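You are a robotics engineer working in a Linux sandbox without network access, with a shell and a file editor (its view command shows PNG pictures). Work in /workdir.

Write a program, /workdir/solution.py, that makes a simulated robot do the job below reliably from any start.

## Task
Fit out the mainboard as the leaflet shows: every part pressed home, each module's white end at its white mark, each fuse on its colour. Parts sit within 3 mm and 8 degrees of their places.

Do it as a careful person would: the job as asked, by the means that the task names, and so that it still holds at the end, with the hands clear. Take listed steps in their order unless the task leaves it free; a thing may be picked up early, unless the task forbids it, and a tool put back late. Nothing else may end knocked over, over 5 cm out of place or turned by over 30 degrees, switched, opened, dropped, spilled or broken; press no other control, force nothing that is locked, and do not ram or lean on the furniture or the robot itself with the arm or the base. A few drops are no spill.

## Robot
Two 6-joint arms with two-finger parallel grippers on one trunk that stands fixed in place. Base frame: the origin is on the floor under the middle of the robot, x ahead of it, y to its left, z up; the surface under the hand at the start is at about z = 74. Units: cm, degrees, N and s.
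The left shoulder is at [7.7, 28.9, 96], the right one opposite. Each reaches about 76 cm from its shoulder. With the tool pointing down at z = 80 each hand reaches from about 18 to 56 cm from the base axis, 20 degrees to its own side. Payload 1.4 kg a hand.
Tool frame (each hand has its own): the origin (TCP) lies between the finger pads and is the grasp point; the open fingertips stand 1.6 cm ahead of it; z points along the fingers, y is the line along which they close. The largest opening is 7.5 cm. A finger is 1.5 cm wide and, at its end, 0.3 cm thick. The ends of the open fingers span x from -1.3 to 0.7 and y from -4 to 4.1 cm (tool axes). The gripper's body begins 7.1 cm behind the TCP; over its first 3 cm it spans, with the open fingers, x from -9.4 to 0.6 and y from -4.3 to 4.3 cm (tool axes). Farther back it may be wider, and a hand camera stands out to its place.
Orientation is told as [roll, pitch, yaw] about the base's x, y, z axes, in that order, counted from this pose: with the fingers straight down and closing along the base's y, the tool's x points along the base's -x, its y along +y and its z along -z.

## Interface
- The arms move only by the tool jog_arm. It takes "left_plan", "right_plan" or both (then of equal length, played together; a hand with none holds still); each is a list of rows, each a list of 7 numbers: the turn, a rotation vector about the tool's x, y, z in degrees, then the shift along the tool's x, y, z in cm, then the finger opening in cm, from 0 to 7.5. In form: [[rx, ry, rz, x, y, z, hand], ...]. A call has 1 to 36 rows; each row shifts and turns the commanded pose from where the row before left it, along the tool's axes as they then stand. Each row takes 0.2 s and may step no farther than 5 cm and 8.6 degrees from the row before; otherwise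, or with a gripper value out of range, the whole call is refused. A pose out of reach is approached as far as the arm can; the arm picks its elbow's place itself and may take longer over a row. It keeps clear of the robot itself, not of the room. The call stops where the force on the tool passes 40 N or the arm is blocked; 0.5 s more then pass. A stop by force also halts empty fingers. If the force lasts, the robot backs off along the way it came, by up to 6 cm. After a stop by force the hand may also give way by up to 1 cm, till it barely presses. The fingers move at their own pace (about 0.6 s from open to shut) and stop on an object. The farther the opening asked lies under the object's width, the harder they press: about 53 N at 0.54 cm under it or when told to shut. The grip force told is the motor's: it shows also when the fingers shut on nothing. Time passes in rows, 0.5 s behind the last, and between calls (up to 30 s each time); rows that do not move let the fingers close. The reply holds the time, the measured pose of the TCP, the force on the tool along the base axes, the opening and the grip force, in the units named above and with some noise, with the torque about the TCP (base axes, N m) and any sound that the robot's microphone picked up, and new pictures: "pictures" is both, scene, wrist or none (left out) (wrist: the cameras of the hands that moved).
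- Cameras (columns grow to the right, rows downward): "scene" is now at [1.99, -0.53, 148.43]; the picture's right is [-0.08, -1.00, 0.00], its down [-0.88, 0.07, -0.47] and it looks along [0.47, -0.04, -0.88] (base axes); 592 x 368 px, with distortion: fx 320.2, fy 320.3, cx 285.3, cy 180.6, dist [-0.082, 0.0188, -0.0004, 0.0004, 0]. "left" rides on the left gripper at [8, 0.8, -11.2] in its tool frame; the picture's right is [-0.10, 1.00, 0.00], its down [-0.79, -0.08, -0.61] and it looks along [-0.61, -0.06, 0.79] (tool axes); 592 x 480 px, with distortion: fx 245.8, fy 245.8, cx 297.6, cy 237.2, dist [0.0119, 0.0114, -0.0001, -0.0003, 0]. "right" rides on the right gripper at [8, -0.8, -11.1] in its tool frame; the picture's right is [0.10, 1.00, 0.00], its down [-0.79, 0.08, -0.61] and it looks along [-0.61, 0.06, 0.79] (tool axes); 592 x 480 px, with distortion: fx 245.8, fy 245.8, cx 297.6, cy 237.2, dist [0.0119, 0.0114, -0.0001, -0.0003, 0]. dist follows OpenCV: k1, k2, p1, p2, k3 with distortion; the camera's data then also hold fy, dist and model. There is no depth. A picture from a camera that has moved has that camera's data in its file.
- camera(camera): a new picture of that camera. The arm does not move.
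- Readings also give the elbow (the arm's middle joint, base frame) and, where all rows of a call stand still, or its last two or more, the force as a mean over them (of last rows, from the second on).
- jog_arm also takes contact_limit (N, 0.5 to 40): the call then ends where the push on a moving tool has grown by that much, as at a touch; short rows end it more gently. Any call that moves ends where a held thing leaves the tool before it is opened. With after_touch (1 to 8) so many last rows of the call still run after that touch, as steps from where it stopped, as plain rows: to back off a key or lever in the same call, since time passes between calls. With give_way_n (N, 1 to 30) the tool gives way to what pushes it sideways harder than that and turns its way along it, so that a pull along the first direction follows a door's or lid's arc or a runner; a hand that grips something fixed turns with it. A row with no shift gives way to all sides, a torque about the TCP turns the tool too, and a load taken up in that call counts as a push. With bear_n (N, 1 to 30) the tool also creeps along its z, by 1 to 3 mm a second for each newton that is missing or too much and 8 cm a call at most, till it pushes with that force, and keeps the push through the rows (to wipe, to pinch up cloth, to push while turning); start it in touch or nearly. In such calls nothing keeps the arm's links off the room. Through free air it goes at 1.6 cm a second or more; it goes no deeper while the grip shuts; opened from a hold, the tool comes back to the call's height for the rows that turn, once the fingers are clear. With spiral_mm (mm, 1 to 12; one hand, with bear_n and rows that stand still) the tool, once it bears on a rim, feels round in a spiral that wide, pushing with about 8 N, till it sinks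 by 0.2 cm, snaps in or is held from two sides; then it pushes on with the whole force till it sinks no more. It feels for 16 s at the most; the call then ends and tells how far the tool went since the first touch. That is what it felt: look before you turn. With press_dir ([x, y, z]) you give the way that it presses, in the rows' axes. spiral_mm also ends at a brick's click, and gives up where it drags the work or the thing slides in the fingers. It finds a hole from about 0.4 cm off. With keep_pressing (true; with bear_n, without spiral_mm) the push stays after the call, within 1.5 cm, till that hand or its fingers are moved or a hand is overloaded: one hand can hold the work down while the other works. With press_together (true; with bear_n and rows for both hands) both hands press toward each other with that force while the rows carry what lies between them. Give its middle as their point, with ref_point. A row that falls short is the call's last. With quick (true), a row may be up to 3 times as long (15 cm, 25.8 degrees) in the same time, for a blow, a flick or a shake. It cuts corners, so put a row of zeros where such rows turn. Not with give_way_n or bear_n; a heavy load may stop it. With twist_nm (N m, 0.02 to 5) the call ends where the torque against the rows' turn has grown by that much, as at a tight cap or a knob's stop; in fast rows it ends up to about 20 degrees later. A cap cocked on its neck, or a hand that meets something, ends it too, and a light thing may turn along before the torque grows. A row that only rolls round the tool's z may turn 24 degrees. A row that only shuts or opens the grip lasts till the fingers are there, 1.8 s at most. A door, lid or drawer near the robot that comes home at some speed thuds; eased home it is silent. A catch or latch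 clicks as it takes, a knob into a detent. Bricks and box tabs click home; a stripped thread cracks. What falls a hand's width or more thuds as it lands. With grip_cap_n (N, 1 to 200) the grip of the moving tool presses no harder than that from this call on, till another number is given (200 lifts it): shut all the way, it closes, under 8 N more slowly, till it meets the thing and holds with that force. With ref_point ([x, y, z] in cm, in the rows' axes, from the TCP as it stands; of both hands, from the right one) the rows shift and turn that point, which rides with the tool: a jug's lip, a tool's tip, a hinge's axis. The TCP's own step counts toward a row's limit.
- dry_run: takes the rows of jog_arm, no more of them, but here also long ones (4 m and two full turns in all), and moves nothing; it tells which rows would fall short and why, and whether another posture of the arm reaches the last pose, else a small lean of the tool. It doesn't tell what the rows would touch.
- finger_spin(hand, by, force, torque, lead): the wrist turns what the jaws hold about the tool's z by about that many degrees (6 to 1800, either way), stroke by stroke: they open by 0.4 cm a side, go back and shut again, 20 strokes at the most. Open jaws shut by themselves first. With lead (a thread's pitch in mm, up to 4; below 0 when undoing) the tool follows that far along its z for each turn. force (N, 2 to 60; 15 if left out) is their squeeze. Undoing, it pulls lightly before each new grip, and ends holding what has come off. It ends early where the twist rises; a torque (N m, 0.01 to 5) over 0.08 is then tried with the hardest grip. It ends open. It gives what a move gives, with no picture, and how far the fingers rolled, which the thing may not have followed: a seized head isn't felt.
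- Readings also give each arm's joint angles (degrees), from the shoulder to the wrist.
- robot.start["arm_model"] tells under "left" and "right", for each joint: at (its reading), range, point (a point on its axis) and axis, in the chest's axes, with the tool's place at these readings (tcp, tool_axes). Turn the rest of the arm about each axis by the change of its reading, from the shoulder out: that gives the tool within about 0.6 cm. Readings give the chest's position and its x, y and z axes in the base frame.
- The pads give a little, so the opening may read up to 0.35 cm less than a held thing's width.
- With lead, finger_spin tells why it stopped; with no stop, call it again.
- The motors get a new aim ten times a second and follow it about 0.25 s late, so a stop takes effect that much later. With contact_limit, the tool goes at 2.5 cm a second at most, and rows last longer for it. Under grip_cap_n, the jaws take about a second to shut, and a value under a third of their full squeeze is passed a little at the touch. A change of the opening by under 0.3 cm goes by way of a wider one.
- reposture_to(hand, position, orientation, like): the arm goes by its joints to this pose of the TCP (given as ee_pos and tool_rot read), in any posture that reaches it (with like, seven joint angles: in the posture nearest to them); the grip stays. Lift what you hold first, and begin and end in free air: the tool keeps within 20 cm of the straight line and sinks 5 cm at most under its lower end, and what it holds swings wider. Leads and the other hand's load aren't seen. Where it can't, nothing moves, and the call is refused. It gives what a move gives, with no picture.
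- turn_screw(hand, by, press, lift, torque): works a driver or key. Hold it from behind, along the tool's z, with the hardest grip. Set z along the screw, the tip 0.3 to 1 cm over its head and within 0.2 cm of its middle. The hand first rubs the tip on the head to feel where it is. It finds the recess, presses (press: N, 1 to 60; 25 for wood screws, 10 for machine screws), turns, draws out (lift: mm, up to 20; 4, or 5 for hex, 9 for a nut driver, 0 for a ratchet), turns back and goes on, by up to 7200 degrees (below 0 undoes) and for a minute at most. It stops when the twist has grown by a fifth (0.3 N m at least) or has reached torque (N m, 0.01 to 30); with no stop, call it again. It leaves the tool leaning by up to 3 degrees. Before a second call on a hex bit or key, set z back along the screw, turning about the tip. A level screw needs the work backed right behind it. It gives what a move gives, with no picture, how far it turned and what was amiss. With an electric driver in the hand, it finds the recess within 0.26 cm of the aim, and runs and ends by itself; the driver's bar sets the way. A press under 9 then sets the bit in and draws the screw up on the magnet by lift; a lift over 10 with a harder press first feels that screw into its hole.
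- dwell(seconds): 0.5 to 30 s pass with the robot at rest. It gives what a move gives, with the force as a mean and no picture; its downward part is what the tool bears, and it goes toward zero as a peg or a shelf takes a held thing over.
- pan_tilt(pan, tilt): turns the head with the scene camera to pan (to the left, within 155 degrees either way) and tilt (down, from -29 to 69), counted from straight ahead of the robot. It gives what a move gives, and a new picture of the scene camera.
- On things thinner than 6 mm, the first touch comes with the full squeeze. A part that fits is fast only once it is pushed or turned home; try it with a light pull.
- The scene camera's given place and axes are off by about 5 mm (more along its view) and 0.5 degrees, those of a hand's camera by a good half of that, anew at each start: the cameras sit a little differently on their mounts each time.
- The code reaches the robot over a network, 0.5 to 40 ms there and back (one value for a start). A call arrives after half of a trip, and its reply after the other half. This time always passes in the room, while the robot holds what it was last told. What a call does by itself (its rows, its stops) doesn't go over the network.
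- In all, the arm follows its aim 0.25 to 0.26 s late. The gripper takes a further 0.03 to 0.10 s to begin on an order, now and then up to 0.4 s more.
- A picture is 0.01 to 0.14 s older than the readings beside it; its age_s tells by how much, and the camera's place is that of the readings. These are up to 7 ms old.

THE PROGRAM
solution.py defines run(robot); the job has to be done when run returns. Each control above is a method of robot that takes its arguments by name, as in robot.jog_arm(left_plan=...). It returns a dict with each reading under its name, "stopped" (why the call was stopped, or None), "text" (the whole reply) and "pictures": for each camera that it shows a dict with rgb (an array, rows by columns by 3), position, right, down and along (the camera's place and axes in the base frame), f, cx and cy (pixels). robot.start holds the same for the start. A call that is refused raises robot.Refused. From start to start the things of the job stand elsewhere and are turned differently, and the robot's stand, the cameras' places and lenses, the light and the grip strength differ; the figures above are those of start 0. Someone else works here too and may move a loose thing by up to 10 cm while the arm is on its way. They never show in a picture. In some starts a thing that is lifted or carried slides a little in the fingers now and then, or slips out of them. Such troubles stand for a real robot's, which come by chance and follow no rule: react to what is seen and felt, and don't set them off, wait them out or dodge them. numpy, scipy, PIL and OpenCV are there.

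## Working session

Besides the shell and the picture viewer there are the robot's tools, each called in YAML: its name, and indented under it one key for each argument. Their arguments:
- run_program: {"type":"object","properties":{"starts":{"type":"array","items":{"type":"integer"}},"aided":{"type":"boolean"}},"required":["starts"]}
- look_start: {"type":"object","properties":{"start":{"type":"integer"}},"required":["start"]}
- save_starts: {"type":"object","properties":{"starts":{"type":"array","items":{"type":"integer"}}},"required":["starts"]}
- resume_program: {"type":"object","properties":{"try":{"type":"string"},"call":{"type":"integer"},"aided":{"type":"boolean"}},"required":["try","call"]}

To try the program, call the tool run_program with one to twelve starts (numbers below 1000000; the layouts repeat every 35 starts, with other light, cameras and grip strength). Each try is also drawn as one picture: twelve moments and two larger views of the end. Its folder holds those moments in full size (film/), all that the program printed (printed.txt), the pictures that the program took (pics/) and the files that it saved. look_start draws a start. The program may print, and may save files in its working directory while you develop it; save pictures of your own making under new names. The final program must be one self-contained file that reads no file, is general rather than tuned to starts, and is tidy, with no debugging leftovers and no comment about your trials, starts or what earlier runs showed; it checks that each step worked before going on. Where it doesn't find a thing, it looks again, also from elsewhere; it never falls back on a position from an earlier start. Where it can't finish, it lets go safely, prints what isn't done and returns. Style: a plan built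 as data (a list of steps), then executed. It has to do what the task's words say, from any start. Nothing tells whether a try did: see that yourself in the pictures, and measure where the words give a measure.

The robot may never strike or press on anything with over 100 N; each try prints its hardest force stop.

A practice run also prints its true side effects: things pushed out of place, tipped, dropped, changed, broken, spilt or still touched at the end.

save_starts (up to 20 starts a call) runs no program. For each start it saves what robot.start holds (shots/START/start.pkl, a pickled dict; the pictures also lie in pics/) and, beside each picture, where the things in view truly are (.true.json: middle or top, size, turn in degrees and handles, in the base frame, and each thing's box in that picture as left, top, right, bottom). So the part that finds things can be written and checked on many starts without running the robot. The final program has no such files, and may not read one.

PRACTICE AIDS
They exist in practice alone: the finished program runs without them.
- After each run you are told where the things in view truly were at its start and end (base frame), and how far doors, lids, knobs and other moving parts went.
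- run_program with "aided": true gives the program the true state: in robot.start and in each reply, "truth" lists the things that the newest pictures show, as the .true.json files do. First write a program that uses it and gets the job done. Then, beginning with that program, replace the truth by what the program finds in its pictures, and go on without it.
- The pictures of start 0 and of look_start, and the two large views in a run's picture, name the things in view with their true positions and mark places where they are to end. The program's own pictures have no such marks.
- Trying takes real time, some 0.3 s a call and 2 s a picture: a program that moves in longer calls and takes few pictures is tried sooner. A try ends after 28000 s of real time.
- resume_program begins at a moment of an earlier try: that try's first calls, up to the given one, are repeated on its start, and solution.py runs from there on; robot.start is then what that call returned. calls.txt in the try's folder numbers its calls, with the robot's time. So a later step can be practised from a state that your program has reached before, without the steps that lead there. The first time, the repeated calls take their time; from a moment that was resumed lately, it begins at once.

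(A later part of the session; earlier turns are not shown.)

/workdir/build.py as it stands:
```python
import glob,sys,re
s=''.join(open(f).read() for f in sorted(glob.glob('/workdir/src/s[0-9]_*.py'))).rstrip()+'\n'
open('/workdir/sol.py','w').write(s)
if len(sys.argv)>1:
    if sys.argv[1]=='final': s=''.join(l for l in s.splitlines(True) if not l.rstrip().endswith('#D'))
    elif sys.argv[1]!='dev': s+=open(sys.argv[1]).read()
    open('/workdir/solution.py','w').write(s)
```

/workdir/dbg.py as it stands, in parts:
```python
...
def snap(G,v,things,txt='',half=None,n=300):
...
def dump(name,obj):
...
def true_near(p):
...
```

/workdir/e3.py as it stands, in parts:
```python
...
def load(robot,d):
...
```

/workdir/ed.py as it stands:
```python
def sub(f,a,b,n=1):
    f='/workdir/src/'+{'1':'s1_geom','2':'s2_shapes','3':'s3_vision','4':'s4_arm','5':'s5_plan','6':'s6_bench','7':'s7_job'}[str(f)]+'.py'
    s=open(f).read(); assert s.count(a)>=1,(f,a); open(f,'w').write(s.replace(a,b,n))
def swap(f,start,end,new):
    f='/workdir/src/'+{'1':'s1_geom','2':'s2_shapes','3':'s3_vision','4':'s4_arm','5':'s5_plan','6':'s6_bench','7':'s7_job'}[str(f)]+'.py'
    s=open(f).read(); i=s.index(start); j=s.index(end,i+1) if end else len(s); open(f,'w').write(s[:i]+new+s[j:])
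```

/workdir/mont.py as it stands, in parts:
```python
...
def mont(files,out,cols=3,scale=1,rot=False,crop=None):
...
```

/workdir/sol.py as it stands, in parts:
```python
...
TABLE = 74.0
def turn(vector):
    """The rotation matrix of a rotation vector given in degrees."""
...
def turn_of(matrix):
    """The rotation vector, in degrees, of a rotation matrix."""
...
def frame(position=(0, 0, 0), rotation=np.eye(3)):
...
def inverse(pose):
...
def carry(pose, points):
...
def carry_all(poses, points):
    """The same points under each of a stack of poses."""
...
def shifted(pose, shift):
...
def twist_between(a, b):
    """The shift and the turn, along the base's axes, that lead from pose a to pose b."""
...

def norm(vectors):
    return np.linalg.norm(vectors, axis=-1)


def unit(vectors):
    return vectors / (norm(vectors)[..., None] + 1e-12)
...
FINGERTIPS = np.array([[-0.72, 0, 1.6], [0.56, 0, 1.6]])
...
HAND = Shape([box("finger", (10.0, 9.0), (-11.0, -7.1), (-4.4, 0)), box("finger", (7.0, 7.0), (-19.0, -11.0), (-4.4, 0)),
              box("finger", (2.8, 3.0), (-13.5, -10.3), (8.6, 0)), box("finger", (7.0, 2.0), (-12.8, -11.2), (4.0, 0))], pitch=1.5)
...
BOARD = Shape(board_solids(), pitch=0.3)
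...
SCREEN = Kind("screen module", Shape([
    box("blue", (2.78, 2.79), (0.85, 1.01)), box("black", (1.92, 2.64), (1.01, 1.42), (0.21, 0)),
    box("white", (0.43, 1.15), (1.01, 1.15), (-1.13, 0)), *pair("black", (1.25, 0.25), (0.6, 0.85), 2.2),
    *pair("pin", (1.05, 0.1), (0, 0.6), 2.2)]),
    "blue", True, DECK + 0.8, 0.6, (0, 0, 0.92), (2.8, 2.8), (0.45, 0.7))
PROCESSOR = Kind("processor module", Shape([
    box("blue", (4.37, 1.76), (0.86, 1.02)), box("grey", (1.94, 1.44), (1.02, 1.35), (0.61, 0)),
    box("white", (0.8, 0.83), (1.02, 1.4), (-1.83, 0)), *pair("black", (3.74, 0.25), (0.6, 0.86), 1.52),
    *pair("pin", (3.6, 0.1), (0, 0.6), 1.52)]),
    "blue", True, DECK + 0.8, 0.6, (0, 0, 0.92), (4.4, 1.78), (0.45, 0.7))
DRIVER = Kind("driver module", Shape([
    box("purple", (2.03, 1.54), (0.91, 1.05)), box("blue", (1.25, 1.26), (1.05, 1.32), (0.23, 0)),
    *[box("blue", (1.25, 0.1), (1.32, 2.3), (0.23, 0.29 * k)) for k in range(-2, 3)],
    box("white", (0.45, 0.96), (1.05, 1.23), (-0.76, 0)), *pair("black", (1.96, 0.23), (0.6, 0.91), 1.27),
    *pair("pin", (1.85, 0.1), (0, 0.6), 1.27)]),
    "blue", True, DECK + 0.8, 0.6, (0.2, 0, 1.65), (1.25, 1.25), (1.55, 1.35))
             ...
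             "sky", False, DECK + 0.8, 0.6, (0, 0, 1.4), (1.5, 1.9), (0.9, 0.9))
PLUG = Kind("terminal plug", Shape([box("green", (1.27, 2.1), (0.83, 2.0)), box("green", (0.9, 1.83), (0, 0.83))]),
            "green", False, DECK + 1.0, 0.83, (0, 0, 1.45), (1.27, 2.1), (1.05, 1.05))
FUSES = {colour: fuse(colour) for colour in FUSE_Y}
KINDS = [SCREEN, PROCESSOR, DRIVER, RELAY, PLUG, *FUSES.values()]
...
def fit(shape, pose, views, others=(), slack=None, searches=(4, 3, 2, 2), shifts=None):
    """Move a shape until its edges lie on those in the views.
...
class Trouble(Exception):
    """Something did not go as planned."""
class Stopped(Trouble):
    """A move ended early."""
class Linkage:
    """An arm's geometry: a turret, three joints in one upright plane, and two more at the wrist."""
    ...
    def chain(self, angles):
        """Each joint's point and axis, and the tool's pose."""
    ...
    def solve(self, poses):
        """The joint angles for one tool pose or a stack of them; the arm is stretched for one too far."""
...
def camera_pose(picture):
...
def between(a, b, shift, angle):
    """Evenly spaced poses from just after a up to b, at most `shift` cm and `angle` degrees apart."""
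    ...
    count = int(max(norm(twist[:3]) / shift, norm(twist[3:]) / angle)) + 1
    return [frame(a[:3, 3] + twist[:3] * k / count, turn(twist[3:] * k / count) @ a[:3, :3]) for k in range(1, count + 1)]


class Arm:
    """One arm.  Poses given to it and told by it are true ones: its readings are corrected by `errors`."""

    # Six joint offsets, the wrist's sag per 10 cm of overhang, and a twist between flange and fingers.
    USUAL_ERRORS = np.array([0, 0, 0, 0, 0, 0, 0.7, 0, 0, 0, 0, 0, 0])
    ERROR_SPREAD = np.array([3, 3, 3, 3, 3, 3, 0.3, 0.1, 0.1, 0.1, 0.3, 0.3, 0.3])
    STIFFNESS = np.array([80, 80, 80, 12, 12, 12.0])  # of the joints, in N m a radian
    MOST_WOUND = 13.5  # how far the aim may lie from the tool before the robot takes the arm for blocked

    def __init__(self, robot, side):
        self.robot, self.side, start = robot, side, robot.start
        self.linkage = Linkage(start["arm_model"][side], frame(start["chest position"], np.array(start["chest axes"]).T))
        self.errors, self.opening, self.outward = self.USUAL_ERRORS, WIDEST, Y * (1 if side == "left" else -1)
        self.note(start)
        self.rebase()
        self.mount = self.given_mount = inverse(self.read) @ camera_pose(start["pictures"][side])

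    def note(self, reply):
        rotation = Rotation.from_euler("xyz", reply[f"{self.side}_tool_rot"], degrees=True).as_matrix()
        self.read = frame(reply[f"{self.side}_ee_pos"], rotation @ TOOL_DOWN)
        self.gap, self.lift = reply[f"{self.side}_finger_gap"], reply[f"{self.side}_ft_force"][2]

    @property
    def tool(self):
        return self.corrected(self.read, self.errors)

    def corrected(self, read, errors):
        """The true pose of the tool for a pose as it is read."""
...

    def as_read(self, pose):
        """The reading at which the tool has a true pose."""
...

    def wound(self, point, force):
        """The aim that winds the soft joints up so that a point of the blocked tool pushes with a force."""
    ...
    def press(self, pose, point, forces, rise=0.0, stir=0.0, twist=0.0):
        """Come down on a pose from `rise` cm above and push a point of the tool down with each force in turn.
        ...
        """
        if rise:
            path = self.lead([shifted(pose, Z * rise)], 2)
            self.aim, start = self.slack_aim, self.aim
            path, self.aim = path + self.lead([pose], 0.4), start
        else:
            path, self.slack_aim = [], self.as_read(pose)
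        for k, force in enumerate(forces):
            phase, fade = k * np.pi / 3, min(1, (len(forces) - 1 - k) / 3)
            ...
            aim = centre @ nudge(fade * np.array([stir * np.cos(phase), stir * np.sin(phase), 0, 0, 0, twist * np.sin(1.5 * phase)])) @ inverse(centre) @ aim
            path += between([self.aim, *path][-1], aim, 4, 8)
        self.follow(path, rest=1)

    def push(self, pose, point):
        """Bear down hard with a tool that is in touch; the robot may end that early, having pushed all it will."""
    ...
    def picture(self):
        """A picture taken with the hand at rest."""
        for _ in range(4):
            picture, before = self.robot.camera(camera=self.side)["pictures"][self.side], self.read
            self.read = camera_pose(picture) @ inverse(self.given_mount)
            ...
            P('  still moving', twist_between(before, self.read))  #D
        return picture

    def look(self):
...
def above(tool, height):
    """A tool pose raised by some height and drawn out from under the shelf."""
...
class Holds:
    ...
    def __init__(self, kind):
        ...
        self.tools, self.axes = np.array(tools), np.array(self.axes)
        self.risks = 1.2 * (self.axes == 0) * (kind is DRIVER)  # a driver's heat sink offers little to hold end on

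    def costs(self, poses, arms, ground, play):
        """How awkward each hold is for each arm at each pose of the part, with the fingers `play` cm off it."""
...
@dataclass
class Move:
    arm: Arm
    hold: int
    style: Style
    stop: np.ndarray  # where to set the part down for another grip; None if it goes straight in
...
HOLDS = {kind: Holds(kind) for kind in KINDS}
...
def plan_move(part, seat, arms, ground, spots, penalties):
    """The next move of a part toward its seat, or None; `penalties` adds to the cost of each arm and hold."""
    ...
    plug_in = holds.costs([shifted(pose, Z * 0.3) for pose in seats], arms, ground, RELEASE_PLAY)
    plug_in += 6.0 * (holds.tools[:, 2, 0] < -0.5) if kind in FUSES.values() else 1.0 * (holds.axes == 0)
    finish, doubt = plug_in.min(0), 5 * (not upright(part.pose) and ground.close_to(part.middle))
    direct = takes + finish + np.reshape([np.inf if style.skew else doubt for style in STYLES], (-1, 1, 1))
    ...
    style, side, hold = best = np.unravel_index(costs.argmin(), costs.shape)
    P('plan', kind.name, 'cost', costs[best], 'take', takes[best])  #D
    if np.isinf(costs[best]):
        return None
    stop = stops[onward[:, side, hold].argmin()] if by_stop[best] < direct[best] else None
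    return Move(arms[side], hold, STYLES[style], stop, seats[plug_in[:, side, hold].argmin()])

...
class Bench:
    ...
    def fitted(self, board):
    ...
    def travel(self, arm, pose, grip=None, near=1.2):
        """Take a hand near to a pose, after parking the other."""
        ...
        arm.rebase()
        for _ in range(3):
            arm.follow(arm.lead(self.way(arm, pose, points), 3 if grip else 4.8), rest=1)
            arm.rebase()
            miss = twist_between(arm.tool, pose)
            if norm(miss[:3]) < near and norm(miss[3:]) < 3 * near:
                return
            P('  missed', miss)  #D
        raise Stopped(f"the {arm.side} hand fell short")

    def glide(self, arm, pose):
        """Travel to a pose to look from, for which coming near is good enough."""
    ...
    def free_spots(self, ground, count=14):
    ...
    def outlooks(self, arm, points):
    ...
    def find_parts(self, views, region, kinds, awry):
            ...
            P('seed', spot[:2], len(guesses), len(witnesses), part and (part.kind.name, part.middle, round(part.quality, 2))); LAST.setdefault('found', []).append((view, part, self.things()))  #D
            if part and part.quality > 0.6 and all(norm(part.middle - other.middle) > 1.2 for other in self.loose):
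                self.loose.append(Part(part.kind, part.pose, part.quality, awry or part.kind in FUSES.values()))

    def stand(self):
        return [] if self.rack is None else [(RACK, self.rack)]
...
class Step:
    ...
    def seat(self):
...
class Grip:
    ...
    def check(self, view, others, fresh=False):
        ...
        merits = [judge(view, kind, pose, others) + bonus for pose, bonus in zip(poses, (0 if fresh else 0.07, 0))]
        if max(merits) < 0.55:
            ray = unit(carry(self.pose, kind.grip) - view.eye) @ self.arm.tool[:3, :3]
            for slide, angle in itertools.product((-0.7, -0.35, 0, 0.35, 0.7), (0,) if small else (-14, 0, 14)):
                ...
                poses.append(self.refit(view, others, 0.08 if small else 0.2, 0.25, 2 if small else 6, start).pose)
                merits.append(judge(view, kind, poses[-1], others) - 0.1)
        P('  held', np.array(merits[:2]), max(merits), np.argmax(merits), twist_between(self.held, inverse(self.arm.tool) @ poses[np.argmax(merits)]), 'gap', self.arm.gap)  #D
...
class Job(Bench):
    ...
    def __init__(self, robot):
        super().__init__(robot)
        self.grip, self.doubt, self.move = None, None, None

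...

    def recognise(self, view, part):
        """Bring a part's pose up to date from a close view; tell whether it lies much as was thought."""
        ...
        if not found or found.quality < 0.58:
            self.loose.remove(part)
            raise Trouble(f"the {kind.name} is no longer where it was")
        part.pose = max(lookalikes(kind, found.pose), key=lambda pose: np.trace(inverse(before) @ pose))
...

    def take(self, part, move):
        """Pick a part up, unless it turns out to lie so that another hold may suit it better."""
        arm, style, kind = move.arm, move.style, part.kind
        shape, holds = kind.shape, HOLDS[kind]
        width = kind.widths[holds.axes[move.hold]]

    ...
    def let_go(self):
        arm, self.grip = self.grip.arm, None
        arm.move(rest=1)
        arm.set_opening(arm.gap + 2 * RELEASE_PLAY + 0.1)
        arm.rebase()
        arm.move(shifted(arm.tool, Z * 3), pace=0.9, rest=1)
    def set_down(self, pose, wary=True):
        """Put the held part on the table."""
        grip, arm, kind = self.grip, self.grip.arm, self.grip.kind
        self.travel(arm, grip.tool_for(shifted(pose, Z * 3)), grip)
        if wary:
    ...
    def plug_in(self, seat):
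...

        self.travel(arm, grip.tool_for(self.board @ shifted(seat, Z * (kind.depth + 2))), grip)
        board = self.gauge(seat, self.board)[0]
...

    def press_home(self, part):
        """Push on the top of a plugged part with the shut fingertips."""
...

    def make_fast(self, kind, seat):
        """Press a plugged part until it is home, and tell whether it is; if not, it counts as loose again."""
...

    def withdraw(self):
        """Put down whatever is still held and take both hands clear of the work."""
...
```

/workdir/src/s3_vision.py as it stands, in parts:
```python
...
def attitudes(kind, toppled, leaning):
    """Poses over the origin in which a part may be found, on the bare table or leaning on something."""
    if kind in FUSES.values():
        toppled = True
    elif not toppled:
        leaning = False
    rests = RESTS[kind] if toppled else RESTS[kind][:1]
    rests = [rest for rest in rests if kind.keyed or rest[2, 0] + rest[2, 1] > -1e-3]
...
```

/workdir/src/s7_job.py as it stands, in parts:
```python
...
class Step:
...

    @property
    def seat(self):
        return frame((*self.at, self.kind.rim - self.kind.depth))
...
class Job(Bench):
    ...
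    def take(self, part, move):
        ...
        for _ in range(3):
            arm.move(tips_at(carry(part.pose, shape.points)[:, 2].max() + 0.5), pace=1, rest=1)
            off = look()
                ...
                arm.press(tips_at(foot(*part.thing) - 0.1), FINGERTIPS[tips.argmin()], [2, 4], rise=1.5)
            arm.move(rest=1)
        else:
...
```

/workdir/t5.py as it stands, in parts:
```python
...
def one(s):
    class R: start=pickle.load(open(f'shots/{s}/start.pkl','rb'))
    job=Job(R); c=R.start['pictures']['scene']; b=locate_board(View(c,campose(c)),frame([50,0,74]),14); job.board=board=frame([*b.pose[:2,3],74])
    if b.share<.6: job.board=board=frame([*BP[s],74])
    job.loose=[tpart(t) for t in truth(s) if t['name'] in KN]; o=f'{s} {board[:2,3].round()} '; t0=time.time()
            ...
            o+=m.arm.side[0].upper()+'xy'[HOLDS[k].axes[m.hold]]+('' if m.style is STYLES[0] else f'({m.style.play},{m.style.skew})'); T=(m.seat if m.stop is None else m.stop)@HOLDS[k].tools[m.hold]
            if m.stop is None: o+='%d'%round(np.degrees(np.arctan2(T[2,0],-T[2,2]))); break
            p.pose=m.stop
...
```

View /workdir/v/a.png

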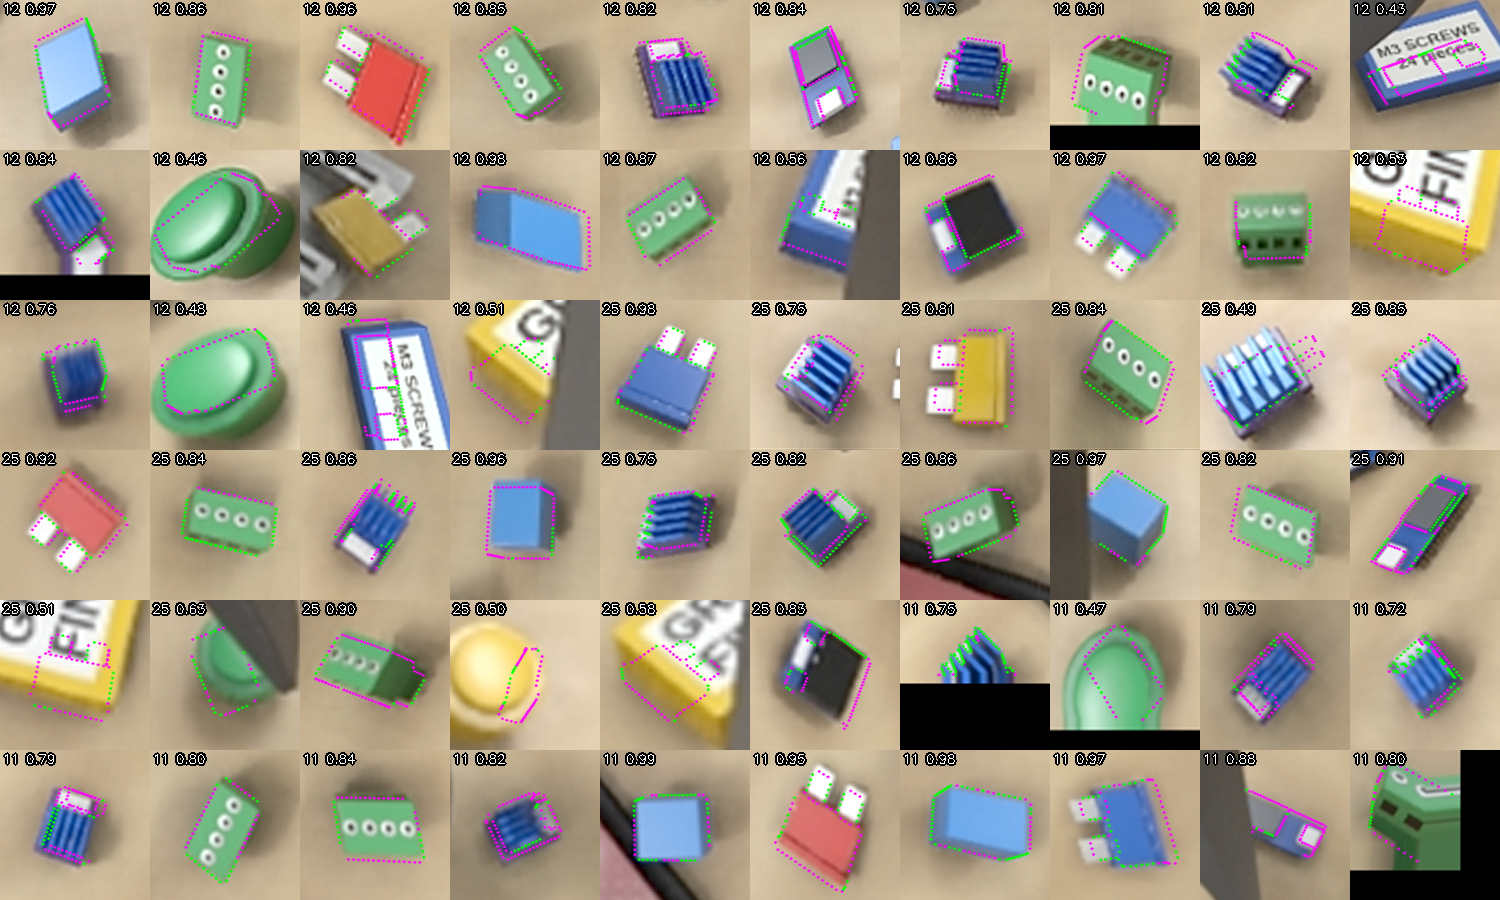

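```bash
cd /workdir && cat > z6.py <<'E'
from tools import *
job,views,more=bench('024_start11'); vs=views[1:]+more
T=[t for t in truth(11) if t['name']=='terminal plug']
ims=[]
for t in T[:2]:
    c=np.array(t['centre']); L=sorted([v for v in vs if v.sees(c,30)],key=lambda v:norm(v.eye-c))[:7]
    for v in L:
        u,z=v.project(c); h=2.0*v.f/z; S=100/h; M=np.array([[S,0,100-S*u[0]],[0,S,100-S*u[1]]])
        im=cv2.warpAffine(v.rgb,M,(200,200),flags=cv2.INTER_CUBIC).clip(0,255).astype('u1')[::-1,::-1,::-1].copy()
        d=unit(v.eye-c)@turn(Z*(t['yaw']+90)); cv2.putText(im,'%.2f %.2f'%tuple(d[:2]),(2,14),0,.5,(0,0,0),1); ims.append(im)
mont(ims,'v/a.png',7)
E
python3 z6.py; ls v start0 start0/pics | head -40
```

```text
start0:
pics

start0/pics:
000_left.json
000_left.png
000_right.json
000_right.png
000_scene.json
000_scene.png

v:
a.png
b.png
h62.png
h84.png
w00.png
w01.png
w02.png
w03.png
w04.png
w05.png
w06.png
w07.png
w08.png
w09.png
w10.png
w11.png
w12.png
w13.png
w14.png
w15.png
w16.png
w17.png
w18.png
w19.png
w20.png
w21.png
w22.png
w23.png
```

View /workdir/v/a.png

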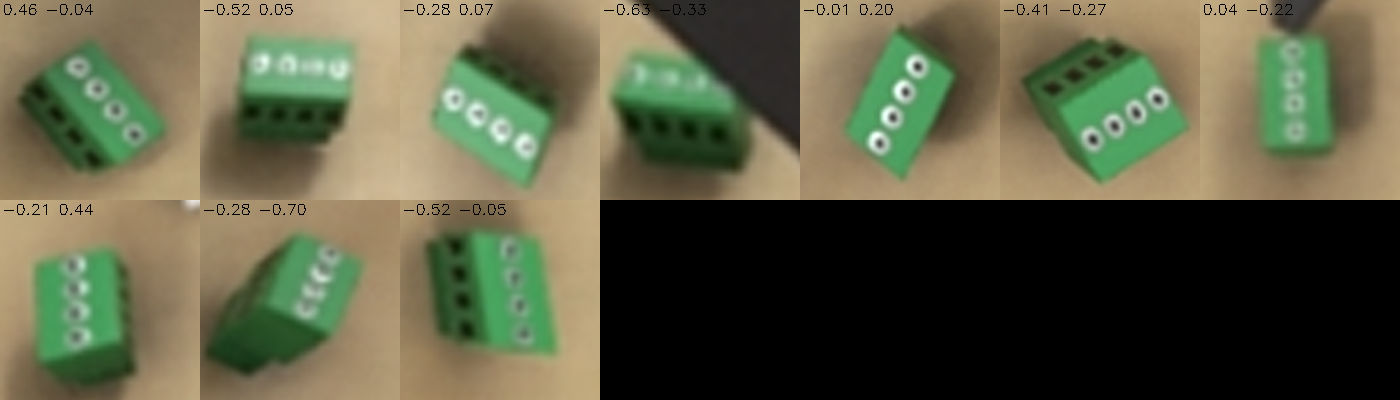

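```bash
cd /workdir && cp -r src old/src_ctx6 && python3 - <<'E'
from ed import *
# ---- geometry
sub(1,'def norm(vectors):','''def displaced(pose, twist):
    """A pose after a shift and a turn along the base's axes."""
    return frame(pose[:3, 3] + twist[:3], turn(twist[3:]) @ pose[:3, :3])


def norm(vectors):''')
sub(1,'def unit(vectors):','''def within(twist, shift, angle):
    return norm(twist[:3]) < shift and norm(twist[3:]) < angle


def unit(vectors):''')
# ---- arm
sub(4,'    return [frame(a[:3, 3] + twist[:3] * k / count, turn(twist[3:] * k / count) @ a[:3, :3]) for k in range(1, count + 1)]',
      '    return [displaced(a, twist * k / count) for k in range(1, count + 1)]')
swap(4,'class Arm:','    # Six joint offsets','''class Arm:
    """One arm.  Poses given to it and told by it are true ones: its readings are corrected by `errors`.

    `aim` is the pose that the robot was last told to hold, `slack_aim` the same without any push,
    and `lag` how far the tool trails its aim in free air.
    """

''')
swap(4,'    MOST_WOUND = ','    @property\n    def tool','''    MOST_WOUND = 13.5  # how far the aim may lie from the tool before the robot takes the arm for blocked
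    STRAIGHTEST = 27   # the least elbow angle; nearer to full stretch the hand strays from its readings

    def __init__(self, robot, side):
        self.robot, self.side, start = robot, side, robot.start
        self.linkage = Linkage(start["arm_model"][side], frame(start["chest position"], np.array(start["chest axes"]).T))
        self.errors, self.opening, self.outward = self.USUAL_ERRORS, WIDEST, Y * (1 if side == "left" else -1)
        self.note(start, halted=True)
        self.mount = self.given_mount = inverse(self.read) @ camera_pose(start["pictures"][side])

    def note(self, reply, halted=False):
        """Take in the readings; a robot that has `halted` aims at where the tool is."""
        self.reply = reply
        rotation = Rotation.from_euler("xyz", reply[f"{self.side}_tool_rot"], degrees=True).as_matrix()
        self.read, self.gap = frame(reply[f"{self.side}_ee_pos"], rotation @ TOOL_DOWN), reply[f"{self.side}_finger_gap"]
        self.lift = reply[f"{self.side}_ft_force"][2]  #D
        if halted:
            self.aim, self.slack_aim, self.lag = self.read, self.read, np.zeros(6)

''')
swap(4,'    def as_read(self, pose):','    def wound(self','''    def aim_for(self, pose):
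        """The aim that brings the tool to a true pose."""
        read = self.linkage.chain(self.angles(pose))[2]
        for _ in range(2):
            read = pose @ inverse(self.corrected(read, self.errors)) @ read
        return displaced(read, self.lag)

    def within_reach(self, aim):
        wrist = carry(aim @ inverse(self.linkage.end), self.linkage.wrist)
        while self.linkage.solve(aim)[2] < self.STRAIGHTEST:
            aim = shifted(aim, 0.1 * unit(self.linkage.points[1] - wrist))
        return aim

    def ease(self, poses):
        """About how many degrees the arm keeps from its joints' limits, full stretch and the trunk."""
        angles, limits = self.angles(poses), self.linkage.limits
        room = np.minimum(angles - limits[:, 0], limits[:, 1] - angles).min(-1)
        rear = (poses @ np.array([[9, -4.4, -4.4], [0, 0, 0], [-12, -17, -24], [1, 1, 1]]))[..., :2, :]
        trunk = np.hypot(rear[..., 0, :], np.maximum(abs(rear[..., 1, :]) - 30, 0)).min(-1)
        return np.minimum.reduce([room - 6, (angles[..., 2] - self.STRAIGHTEST - 7) / 3, (trunk - 10) * 3])

    def follow(self, path, rest=0):
        """Lead the aim through some poses, then hold it for `rest` rows."""
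        aims = [self.aim]
        for pose in path:
            aims += between(aims[-1], self.within_reach(pose), 4.9, 8.4)
        steps = [inverse(a) @ b for a, b in zip(aims, aims[1:])] + [np.eye(4)] * rest
        rows = [[*map(float, turn_of(step)), *map(float, step[:3, 3]), float(self.opening)] for step in steps]
        for first in range(0, len(rows), 36):
            reply = self.robot.jog_arm(**{f"{self.side}_plan": rows[first:first + 36]}, pictures="none")
            self.note(reply, halted=bool(reply["stopped"]))
            if reply["stopped"]:
                raise Stopped(reply["stopped"])
            if "out of reach" in reply["text"]:
                self.halt()
                raise Stopped(f"the {self.side} hand cannot reach that far")
        self.aim = aims[-1]

    def halt(self):
        """Make the robot drop its aim and hold the tool where it is."""
        reply, side = self.reply, self.side
        with suppress(self.robot.Refused):
            reply = self.robot.reposture_to(hand=side, position=reply[f"{side}_ee_pos"], orientation=reply[f"{side}_tool_rot"],
                                            like=reply[f"{side}_joint angles"])
        P('  halt', twist_between(self.read, self.aim))  #D
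        self.note(reply, halted=True)

    def rebase(self):
        """In free air: count further moves from where the tool has got to, which makes up for its lag."""
        self.lag = twist_between(self.read, self.slack_aim)
        if not within(self.lag, 3.5, 9):
            self.halt()

    def lead(self, poses, pace):
        """The path that takes off any push and then joins true poses by straight lines, `pace` cm a row."""
        path = [] if within(twist_between(self.aim, self.slack_aim), 0.01, 0.05) else between(self.aim, self.slack_aim, 3, 7)
        for pose in poses:
            path += between(self.slack_aim, aim := self.within_reach(self.aim_for(pose)), pace, 8)
            self.slack_aim = aim
        return path

    def move(self, *poses, pace=1.5):
        self.follow(self.lead(poses, pace), rest=1)
        if poses and not within(twist_between(poses[-1], self.tool), 2.2, 7):
            self.halt()
            raise Stopped(f"the {self.side} hand fell short")

''')
swap(4,'        if rise:\n            path = self.lead','        for k, force in enumerate(forces):','''        if rise:
            path = self.lead([shifted(pose, Z * rise)], 2)
            path += between(self.slack_aim, self.aim_for(pose), 0.4, 8)
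        else:
            path = []
        self.slack_aim = self.within_reach(self.aim_for(pose))
''')
sub(4,'            path += between([self.aim, *path][-1], aim, 4, 8)\n','            path.append(aim)\n')
swap(4,'        for _ in range(4):\n            picture, before','        return picture','''        if self.linkage.solve(self.read)[2] < self.STRAIGHTEST + 15:
            self.note(self.robot.dwell(seconds=1.5))
        for attempt in range(4):
            picture, before = self.robot.camera(camera=self.side)["pictures"][self.side], self.read
            self.read = camera_pose(picture) @ inverse(self.given_mount)
            if within(twist_between(before, self.read), 0.15, 0.6):
                break
            P('  still moving', twist_between(before, self.read))  #D
''')
sub(4,'for attempt in range(4):\n            picture','for _ in range(4):\n            picture')
sub(6,'if norm(miss[:3]) < near and norm(miss[3:]) < 3 * near:','if within(miss, near, 3 * near):')
import re
f='src/s7_job.py'; s=open(f).read(); s=s.replace(', rest=1)',')').replace('arm.move(rest=1)','arm.move()'); open(f,'w').write(s)
E
grep -n "rest=\|as_read" src/*.py | cut -c1-160
```

```text
src/s4_arm.py:136:    def follow(self, path, rest=0):
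src/s4_arm.py:177:        self.follow(self.lead(poses, pace), rest=1)
src/s4_arm.py:208:        self.follow(path, rest=1)
src/s4_arm.py:217:        self.follow([], rest=1)
src/s6_bench.py:58:            arm.follow(arm.lead(self.way(arm, pose, points), 3 if grip else 4.8), rest=1)
```

```bash
cd /workdir && for s in 2 3 22; do python3 - <<E
import re
L=open('runs/026_start$s/out.txt').read().split('\n')
o=''
for l in L:
    if '=====' in l: o+='\n'+' '.join(l.split()[2:9])[:45]+': '
    m=re.search(r'gauge off \[(.*?)\] F (\S+) (.*)',l)
    if m:
        v=[float(x) for x in m.group(1).split()]
        if v[2]<1.6: o+='(%.2f %.2f %.2f|%.0f) '%(*v[:3],float(m.group(2)))
    if 'PUSHED' in l: o+='P '
    if '!!!' in l: o+='!!'
print(re.sub(r'0\.','.','\n'.join(x for x in o.split('\n') if '(' in x)))
E
done | cut -c1-420
```

```text
screen module left axis 1 tilt -23.41: (.18 -.26 .80|7) (-.20 -.02 .67|5) (-.19 -.02 .66|22) P (-.18 -.02 .67|4) (-.19 -.02 .66|23) P (-.03 -.02 .79|6) (-.02 -.02 .76|25) P (.01 .02 .79|4) (.00 .02 .76|22) P (-.17 -.02 .69|5) (-.19 -.02 .66|23) P (.03 .07 .79|5) (.04 .07 .76|23) P (-.03 .14 .80|6) (-.03 .14 .77|22) P (-.08 .20 .79|4) (-.12 .21 .80|3) (-.11 .14 .79|5) (-.12 .14 .76|24) P (-.19 -.02 .67|6) (-.19 -.02 .
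screen module left axis 1 tilt -.66: (.05 -.04 .47|5) (.03 -.03 .20|23) P 
processor module left axis 0 tilt -21.56: (.26 -.19 .68|5) (.00 .03 .53|6) (-.03 .02 .04|20) P 
driver module 1 right axis 1 tilt: (.12 .21 .76|6) (-.57 -.36 .18|6) (-.39 -.03 .53|5) (-.43 -.02 .14|-1) P 
driver module 2 left axis 1 tilt: (.13 -.02 .95|7) (-.29 .01 .74|7) (-.26 .02 .29|21) P 
driver module 3 left axis 1 tilt: (.06 .02 .85|7) (-.20 .00 .61|5) (-.20 .01 .19|22) P 
driver module 4 left axis 1 tilt: (.07 -.04 .87|6) (-.23 .00 .63|6) (-.22 .01 .19|22) P 
driver module 5 right axis 1 tilt: (.40 .32 .27|4) (.21 .16 .88|5) (-.03 -.24 .87|7) (.07 -.12 .86|6) (-.20 -.02 .73|5) (-.21 -.02 .21|23) P 
relay 1 left axis 1 tilt -7.26: (.02 .01 .33|4) (.03 .02 .30|22) P (.28 -.01 .20|7) (.25 -.01 -.21|21) P 
relay 2 right axis 1 tilt -29.83: (.11 .02 .36|5) (.12 .02 -.01|23) P 
red fuse left axis 0 tilt 37.19: (.06 -.20 .04|6) (.08 -.18 -.00|21) P (-.20 -.15 .06|4) (.05 .23 .42|6) (-.01 .23 .06|21) P !!
screen module left axis 1 tilt -12.05: (-.04 .01 .45|6) (-.05 .01 .33|23) P (.28 -.12 .70|7) (-.01 .01 .46|6) (-.01 .01 .34|25) P (.32 -.23 .69|6) (-.01 .00 .47|7) (-.02 .01 .35|24) P (.24 -.10 .70|6) (.30 -.12 .68|24) P (.27 -.11 .70|6) (.31 -.13 .67|25) P (-.01 -.00 .50|5) (-.01 -.00 .33|24) P (.28 -.13 .70|7) (.22 -.04 .70|8) (.26 -.06 .67|25) P (-.06 -.00 .45|6) (-.05 -.00 .35|24) P (.21 -.05 .70|6) (.27 -.08 .68
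screen module left axis 1 tilt -11.97: (.33 -.04 .74|7) (-.06 .02 .48|7) (-.07 .02 .37|24) P (.22 .03 .74|6) (.26 .02 .71|24) P (-.36 .41 .37|4) (.22 .05 .74|6) (-.11 .01 .72|4) (-.08 .01 .36|24) P 
processor module left axis 0 tilt 11.59: (.26 .25 .63|8) !!
processor module left axis 0 tilt -.02: (-.01 -.43 -.15|3) (.05 -.42 -.14|4) (-.02 .02 .57|5) (-.01 .01 .03|22) P 
driver module 1 left axis 1 tilt: (.41 -.11 .76|6) (-.09 -.00 .54|5) (-.09 -.00 .10|23) P 
driver module 2 left axis 1 tilt: (.34 -.19 .82|7) (-.18 .00 .59|6) (-.22 .01 .14|23) P 
driver module 3 left axis 1 tilt: (.45 -.17 .74|7) (-.25 -.02 .70|5) (-.05 -.00 .08|19) P 
driver module 4 right axis 1 tilt: (.36 -.00 .78|7) (-.66 -.46 -.04|4) (.14 .06 .77|7) (-.16 -.01 .58|6) (-.20 -.01 .13|20) P 
driver module 5 right axis 1 tilt: (-.20 -.03 .75|8) (-.28 -.03 .34|23) P 
relay 1 right axis 1 tilt -16.82: (.03 -.10 .37|5) (.02 -.10 .34|24) P (.38 .01 .28|5) (.30 -.00 .06|21) P !!
screen module left axis 1 tilt -12.72: (.26 -.26 .80|6) (-.17 -.01 .63|4) (-.18 -.00 .49|22) P (-.14 -.01 .61|5) (-.15 -.01 .49|23) P (-.16 -.01 .56|6) (-.16 -.01 .49|23) P (-.13 -.01 .67|6) (-.15 -.01 .50|22) P (-.13 -.01 .62|5) (-.14 -.01 .49|23) P (-.12 -.01 .66|4) (-.15 -.01 .49|22) P (.05 -.13 .81|7) (-.13 -.01 .56|7) (-.14 -.01 .49|23) P (-.13 -.01 .56|5) (-.13 -.01 .49|23) P (-.13 -.01 .55|6) (-.13 -.01 .49|24
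screen module left axis 1 tilt 11.24: (.15 -.07 .86|7) (-.08 -.01 .58|5) (-.07 -.01 .38|22) P 
processor module left axis 0 tilt -1.51: (-.01 .01 .54|4) (-.01 .00 .02|20) P 
driver module 1 left axis 1 tilt: (.13 -.08 .93|6) (-.20 .03 .70|7) (-.20 .03 .27|23) P !!
```

```bash
cd /workdir && python3 - <<'E'
from ed import *
# ---- planner
sub(5,'self.risks = 1.2 * (self.axes == 0) * (kind is DRIVER)','self.risks = 2.0 * (self.axes == 0) * (kind is DRIVER)')
sub(5,'''class Move:
    arm: Arm''','''class Move:
    part: Part
    cost: float
    arm: Arm''')
sub(5,'return Move(arms[side], hold,','return Move(part, costs[best], arms[side], hold,')
sub(5,'''    plug_in += 6.0 * (holds.tools[:, 2, 0] < -0.5) if kind in FUSES.values() else 1.0 * (holds.axes == 0)
''','''    if kind in FUSES.values():
        plug_in += 6.0 * (holds.tools[:, 2, 0] < -0.5)
    elif kind not in (SCREEN, PROCESSOR):
        plug_in += 1.0 * (holds.axes == 0)
''')
sub(5,"    P('plan', kind.name, 'cost', costs[best], 'take', takes[best])  #D\n","")
# ---- bench
sub(6,'part.quality > 0.6 and','part.quality > 0.62 and')
sub(6,'''    def stand(self):''','''    def on_board(self, part):
        return (abs(carry(inverse(self.board), part.middle)[:2]) < BOARD.high[1] * np.array([0.7, 1])).all()

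    def stand(self):''')
# ---- job
sub(7,'if max(merits) < 0.55:\n            ray','if max(merits) < 0.5:\n            ray')
sub(7,'merits.append(judge(view, kind, poses[-1], others) - 0.1)','merits.append(judge(view, kind, poses[-1], others) - (0.18 if angle else 0.12))')
swap(7,'        self.grip, self.doubt, self.move = None, None, None','    def recognise(','''        self.grip, self.move = None, None
        self.site = None      # where the hand is at work
        self.upset = False    # whether something has gone wrong there
        self.plugged = False  # whether the next socket may hold its part

    def wanted(self):
        return [kind for kind in KINDS if any(step.kind is kind for step in PLAN[len(self.seated):])]

    def lacks(self, kind):
        """Whether fewer parts of a kind are known to lie about than are still needed."""
        return sum(part.kind is kind for part in self.loose) < sum(step.kind is kind for step in PLAN[len(self.seated):])

''')
sub(7,'''    def take(self, part, move):
        """Pick a part up, unless it turns out to lie so that another hold may suit it better."""
        arm, style, kind = move.arm, move.style, part.kind
        shape, holds = kind.shape, HOLDS[kind]
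''','''    def take(self, move):
        """Pick a part up, unless it turns out to lie so that another hold may suit it better."""
        arm, style, part, kind = move.arm, move.style, move.part, move.part.kind
        shape, holds, self.site = kind.shape, HOLDS[kind], part.middle
''')
swap(7,'''            for _ in range(3):
                if twist_between(target(), arm.tool)[2] < 0.15:''','''        self.loose.remove(part)
        grip, opening''','''            for _ in range(3):
                if -0.2 < twist_between(target(), arm.tool)[2] < 0.15:
                    break
                arm.rebase()
                arm.move(target(), pace=0.3)
            if twist_between(target(), arm.tool)[2] > 0.5:
                raise Trouble(f"the fingers do not get down beside the {kind.name}")
            look()
''')
sub(7,'''        arm, self.grip = self.grip.arm, None
        arm.move()
''','''        arm, self.grip = self.grip.arm, None
        with suppress(Stopped):
            arm.move()
''')
sub(7,'''        grip, arm, kind = self.grip, self.grip.arm, self.grip.kind
        self.travel(arm, grip.tool_for(shifted(pose, Z * 3)), grip)''','''        grip, arm, kind, self.site = self.grip, self.grip.arm, self.grip.kind, pose[:3, 3]
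        self.travel(arm, grip.tool_for(shifted(pose, Z * 3)), grip)''')
swap(7,'        self.travel(arm, grip.tool_for(self.board @ shifted(seat','    def press_home(','''        self.site = carry(self.board, seat[:3, 3])
        self.travel(arm, grip.tool_for(self.board @ shifted(seat, Z * (kind.depth + 2))), grip)
        board = self.gauge(seat, self.board)[0]
        unsure = unit(np.cross(arm.tool[:3, 1] @ board[:3, :3], Z))
        probes = itertools.cycle(np.outer([0, 0.15, -0.15, 0.28, -0.28], unsure))
        probe, ground, self.plugged = next(probes), self.ground(), True
        for attempt in range(12):
            if arm.ease(goal(0)) < -4 or not ground.room(carry(goal(0.3), np.vstack([HAND.points, HAND.edge_points]))):
                raise Trouble(f"the {kind.name} sits too badly in the fingers")
            home, point = goal(0), grip.held[:3, 3]
            arm.press(shifted(home, Z * (kind.depth - 0.15)), point, np.linspace(0.5, 5, 10), rise=2.2, stir=0.3, twist=1)
            seen, off, ray = self.gauge(seat, board)
            off[:3] -= probe
            on_rim = off[2] > kind.depth - 0.35
            if nearest(off, ray, 0.15, kind.depth + 0.05) < 0.17:
                to_hand = inverse(arm.tool) @ shifted(seen, Z * 0.25)
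                arm.push(shifted(home, Z * (kind.depth - 0.3)), point)
                seen, pushed, its_ray = self.gauge(seat, arm.tool @ to_hand)
                P('PUSHED', kind.name, 'try', attempt, 'sink', off[2] - pushed[2], 'z', pushed[2], 'near', nearest(pushed, its_ray, -0.1, 0.3))  #D
                if off[2] - pushed[2] > 0.2 and nearest(pushed, its_ray, -0.1, 0.3) < 0.15 + norm(probe):
                    break
                probe = next(probes) if on_rim and norm(off[:2]) < 0.12 else probe
            off[:3] += ray * np.clip((on_rim * kind.depth - off[2]) / ray[2], -0.3, 0.3)
            gain = max(0.5, 0.85 - 0.1 * attempt) if on_rim else min(0.45, 0.35 / norm(off[:2]))
            bias -= off * [gain, gain, 0, 0.5, 0.5, 0.5]
        else:
            raise Trouble(f"the {kind.name} does not enter its socket")
        with suppress(Stopped):
            arm.press(home, point, [10, 0])
        self.let_go()

    def inspect(self, kind, seat):
        """The part at a seat as it appears from two sides, or None."""
        arm, pose, others = self.busy, self.board @ seat, self.fitted(self.board)
        corners, middle = around(kind.shape, pose, 0.8), carry(pose, kind.shape.middle)
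        views = [view for view in [arm.look()] if view.merit(middle) > 0.1 and view.sees(around(kind.shape, pose, 0)).mean() > 0.7]
        poses, merits = self.outlooks(arm, corners)
        sights = unit(carry_all(poses, arm.mount[None, :3, 3])[:, 0] - middle)
        while len(views) < 2:
            parallax = norm(np.cross(sights, unit(views[0].eye - middle))).clip(0, 0.65) if views else 0.65
            self.glide(arm, poses[(merits.min(1) * parallax - 0.001 * norm(arm.angles(poses) - arm.angles(arm.tool))).argmax()])
            views.append(arm.look())
        for view in views:
            view.pose = self.board @ inverse(self.see_board(view, self.board, [(kind.shape, pose)])) @ view.pose
        rough = identify(views, pose[:3, 3], [(kind, shifted(pose, -pose[:3, 3]))], others, True, 1.0)
        poses = [fit(kind.shape, start, views, others, [0.3, 0.3, 0.3, 3, 3, 3], (3, 2, 2)).pose
                 for start in [pose, shifted(pose, Z * 0.3), *([rough.pose] if rough else [])]]
        parts = [Part(kind, pose, np.mean([judge(view, kind, pose, others) for view in views]), True) for pose in poses]
        part = max(parts, key=lambda part: part.quality)
        P('seated?', kind.name, np.array([p.quality for p in parts]), twist_between(self.board @ seat @ frame(kind.shape.middle), part.pose @ frame(kind.shape.middle)), true_near(part.middle)); [snap(G, view, [part.thing, *others], 'seated') for view in views]; dump('seated', (kind.name, views, self.board, part.pose, others, seat))  #D
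        return part if part.quality > 0.42 else None

''')
swap(7,'    def make_fast(self','    def withdraw(','''    def make_fast(self, step):
        """Press a step's part until it is home; if it will not go, it counts as loose again."""
        kind, centre = step.kind, frame(step.kind.shape.middle)
        self.site = carry(self.board, step.seat[:3, 3])
        for attempt in range(3):
            part = self.inspect(kind, step.seat) or self.inspect(kind, step.seat)
            if not part:
                self.plugged = False
                raise Trouble(f"the {kind.name} is not in its socket")
            off = twist_between(self.board @ step.seat @ centre, part.pose @ centre)
            if attempt == 2 or off[2] < 0.12 + 0.03 * attempt and norm(off[3:]) < 5.5 or not within(off * [1, 1, 0, 1, 1, 1], 0.3, 14):
                break
            self.press_home(part)
        self.plugged = False
        self.loose = [other for other in self.loose if norm(other.middle - part.middle) > 1.2]
        if within(off, 0.23, 7):
            self.seated.append((kind.shape, step.seat))
        else:
            print(f"{step.name}: it sits wrongly")
            P('!!!!! sits wrongly', off)  #D
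            self.loose.append(part)

    def choose(self, step, penalties):
        """The best next move for a step, or None; a part that lies on the board goes first."""
        moves = []
        for part in self.loose:
            if part.kind is step.kind:
                ground = self.ground(part)
                moves.append(plan_move(part, self.board @ step.seat, self.arms, ground, self.free_spots(ground), penalties))
        return min(filter(None, moves), default=None,
                   key=lambda move: move.cost + 100 * max(0, 0.7 - move.part.quality) - 50 * self.on_board(move.part))

    def advance(self, step, penalties):
        """Bring a part that suits a step one move nearer to its socket, or else look for one."""
        self.move = move = self.choose(step, penalties)
        if not move:
            places = [part.middle for part in self.loose if part.kind is step.kind]
            self.survey(*((places[0], 6, self.wanted()) if places else (self.board[:3, 3], 50, [step.kind])))
            self.plugged = not any(part.kind is step.kind for part in self.loose)
            return
        T = move.part.pose @ HOLDS[step.kind].tools[move.hold]; P('=====', step.name, move.arm.side, 'axis', HOLDS[step.kind].axes[move.hold], 'tilt', np.degrees(np.arctan2(T[2, 0], -T[2, 2])), move.part.middle, move.part.quality, (move.style.play, move.style.skew), 'cost', move.cost, 'stop', None if move.stop is None else move.stop[:2, 3])  #D
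        self.take(move)
        if self.grip and move.stop is not None:
            self.set_down(move.stop @ inverse(move.style.aim(move.part)) @ move.part.pose)
        elif self.grip:
            self.plug_in(inverse(self.board) @ move.seat)

    def recover(self, step):
        """Free the working hand, and look anew at the place where things went wrong."""
        arm = self.busy
        if carry(arm.tool, FINGERTIPS)[:, 2].min() < TABLE + 5.5:
            with suppress(Stopped):
                arm.move(shifted(arm.tool, Z * 3), above(arm.tool, 4), pace=1)
        if self.grip and arm.gap > 0.3:
            self.plugged = False
            self.unload()
        self.grip = None
        if not self.plugged:
            self.survey(self.site, 12, self.wanted())
            if self.lacks(step.kind):
                self.survey(self.board[:3, 3], 50, [step.kind])
        self.upset = False

    def do(self, step):
        """Work on a step until its part is seen to be home."""
        penalties, done = np.zeros((len(self.arms), len(HOLDS[step.kind].tools))), len(self.seated)
        for _ in range(24):
            try:
                if self.upset:
                    self.recover(step)
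                elif self.plugged:
                    self.make_fast(step)
                else:
                    self.advance(step, penalties)
            except Trouble as trouble:
                print(f"{step.name}: {trouble}")
                P('!!!!!', step.name, trouble)  #D
                if self.move and not self.upset:
                    penalties[self.arms.index(self.move.arm)] += HOLDS[step.kind].like(self.move.hold)
                self.upset = True
            if len(self.seated) > done:
                return
        raise Trouble(f"giving up on the {step.name}")

''')
E
python3 build.py dev; time python3 t5.py | cut -c1-200
```

```text
0 [48. -8.] s:Rx-36 p:Ly-12 d:RyRy-18 d:Ly-24 d:LyRy-12 d:LyRy-12 d:LxRy-6 r:Ry-6 r:Ry0 r:LxRx42 b:Rx42 y:LxRx42 t:Ry-30 t:Rx18 t:Ry-18 t:Rx-24 18smultiprocessing.pool.RemoteTraceback: 
"""
Traceback (most recent call last):
  File "/workdir/t5.py", line 12, in one
    if b.share<.6: job.board=board=frame([*BP[s],74])
                                           ~~^^^
KeyError: 1
"""

The above exception was the direct cause of the following exception:

Traceback (most recent call last):
  File "/workdir/t5.py", line 28, in <module>
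    for o in Pool(2).imap(one,[int(a) for a in sys.argv[1:]] or range(35)): print(o,flush=True)
             ~~~~~~~~~~~~^^^^^^^^^^^^^^^^^^^^^^^^^^^^^^^^^^^^^^^^^^^^^^^^^
KeyError: 1

real	0m22.980s
user	0m38.588s
sys	0m2.868s
```

```bash
cd /workdir && cat > z7.py <<'E'
from tools import *
BP={}
for s in range(35):
    st=pickle.load(open(f'shots/{s}/start.pkl','rb')); c=st['pictures']['scene']; v=View(c,campose(c))
    r=max((locate_board(v,frame([x,y,74]),9) for x in (46,54) for y in (-6,6)),key=lambda f:f.share*min(f.count,150))
    BP[s]=r.pose[:2,3].round(1).tolist(); print(s,BP[s],round(r.share,2),end=' | ')
pickle.dump(BP,open('BP.pkl','wb'))
E
python3 z7.py; python3 - <<'E'
s=open('/workdir/t5.py').read()
s=s.replace("BP={}","BP=pickle.load(open('BP.pkl','rb'))").replace("c=R.start['pictures']['scene']; b=locate_board(View(c,campose(c)),frame([50,0,74]),14); job.board=board=frame([*b.pose[:2,3],74])\n    if b.share<.6: job.board","job.board")
s=s.replace("if m.stop is None: o+='%d'%round(np.degrees(np.arctan2(T[2,0],-T[2,2]))); break","if m.stop is None: o+='%d'%round(np.degrees(np.arctan2(T[2,0],-T[2,2])))+('' if m.arm.angles(T)[2]>42 else 'e%d'%m.arm.angles(T)[2]); break")
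open('/workdir/t5.py','w').write(s)
E
```

```text
0 [48.3, -8.4] 0.89 | 1 [42.6, 1.0] 0.47 | 2 [48.6, 5.0] 0.86 | 3 [54.2, 0.6] 0.88 | 4 [53.1, -4.8] 0.89 | 5 [47.4, 6.1] 0.54 | 6 [47.9, 5.7] 0.82 | 7 [48.2, -8.5] 0.91 | 8 [54.0, 6.3] 0.8 | 9 [48.3, -9.7] 0.91 | 10 [43.9, -9.4] 0.85 | 11 [42.6, -4.5] 0.86 | 12 [43.2, -4.4] 0.93 | 13 [53.2, 5.2] 0.6 | 14 [47.9, 5.1] 0.64 | 15 [42.9, 0.7] 0.83 | 16 [53.4, 11.2] 0.61 | 17 [48.3, 1.7] 0.49 | 18 [42.9, 5.8] 0.84 | 19 [53.2, 4.9] 0.52 | 20 [48.7, 6.2] 0.9 | 21 [44.0, 0.7] 0.58 | 22 [38.3, 5.7] 0.84 | 23 [47.7, 10.5] 0.91 | 24 [53.1, 10.3] 0.89 | 25 [59.6, -4.0] 0.87 | 26 [57.3, 1.1] 0.86 | 27 [43.2, -8.7] 0.79 | 28 [43.2, -4.5] 0.6 | 29 [58.0, 1.5] 0.85 | 30 [43.0, 0.1] 0.77 | 31 [48.2, 5.6] 0.57 | 32 [43.2, 0.3] 0.8 | 33 [53.1, 10.7] 0.91 | 34 [44.1, 0.1] 0.81 | 
```

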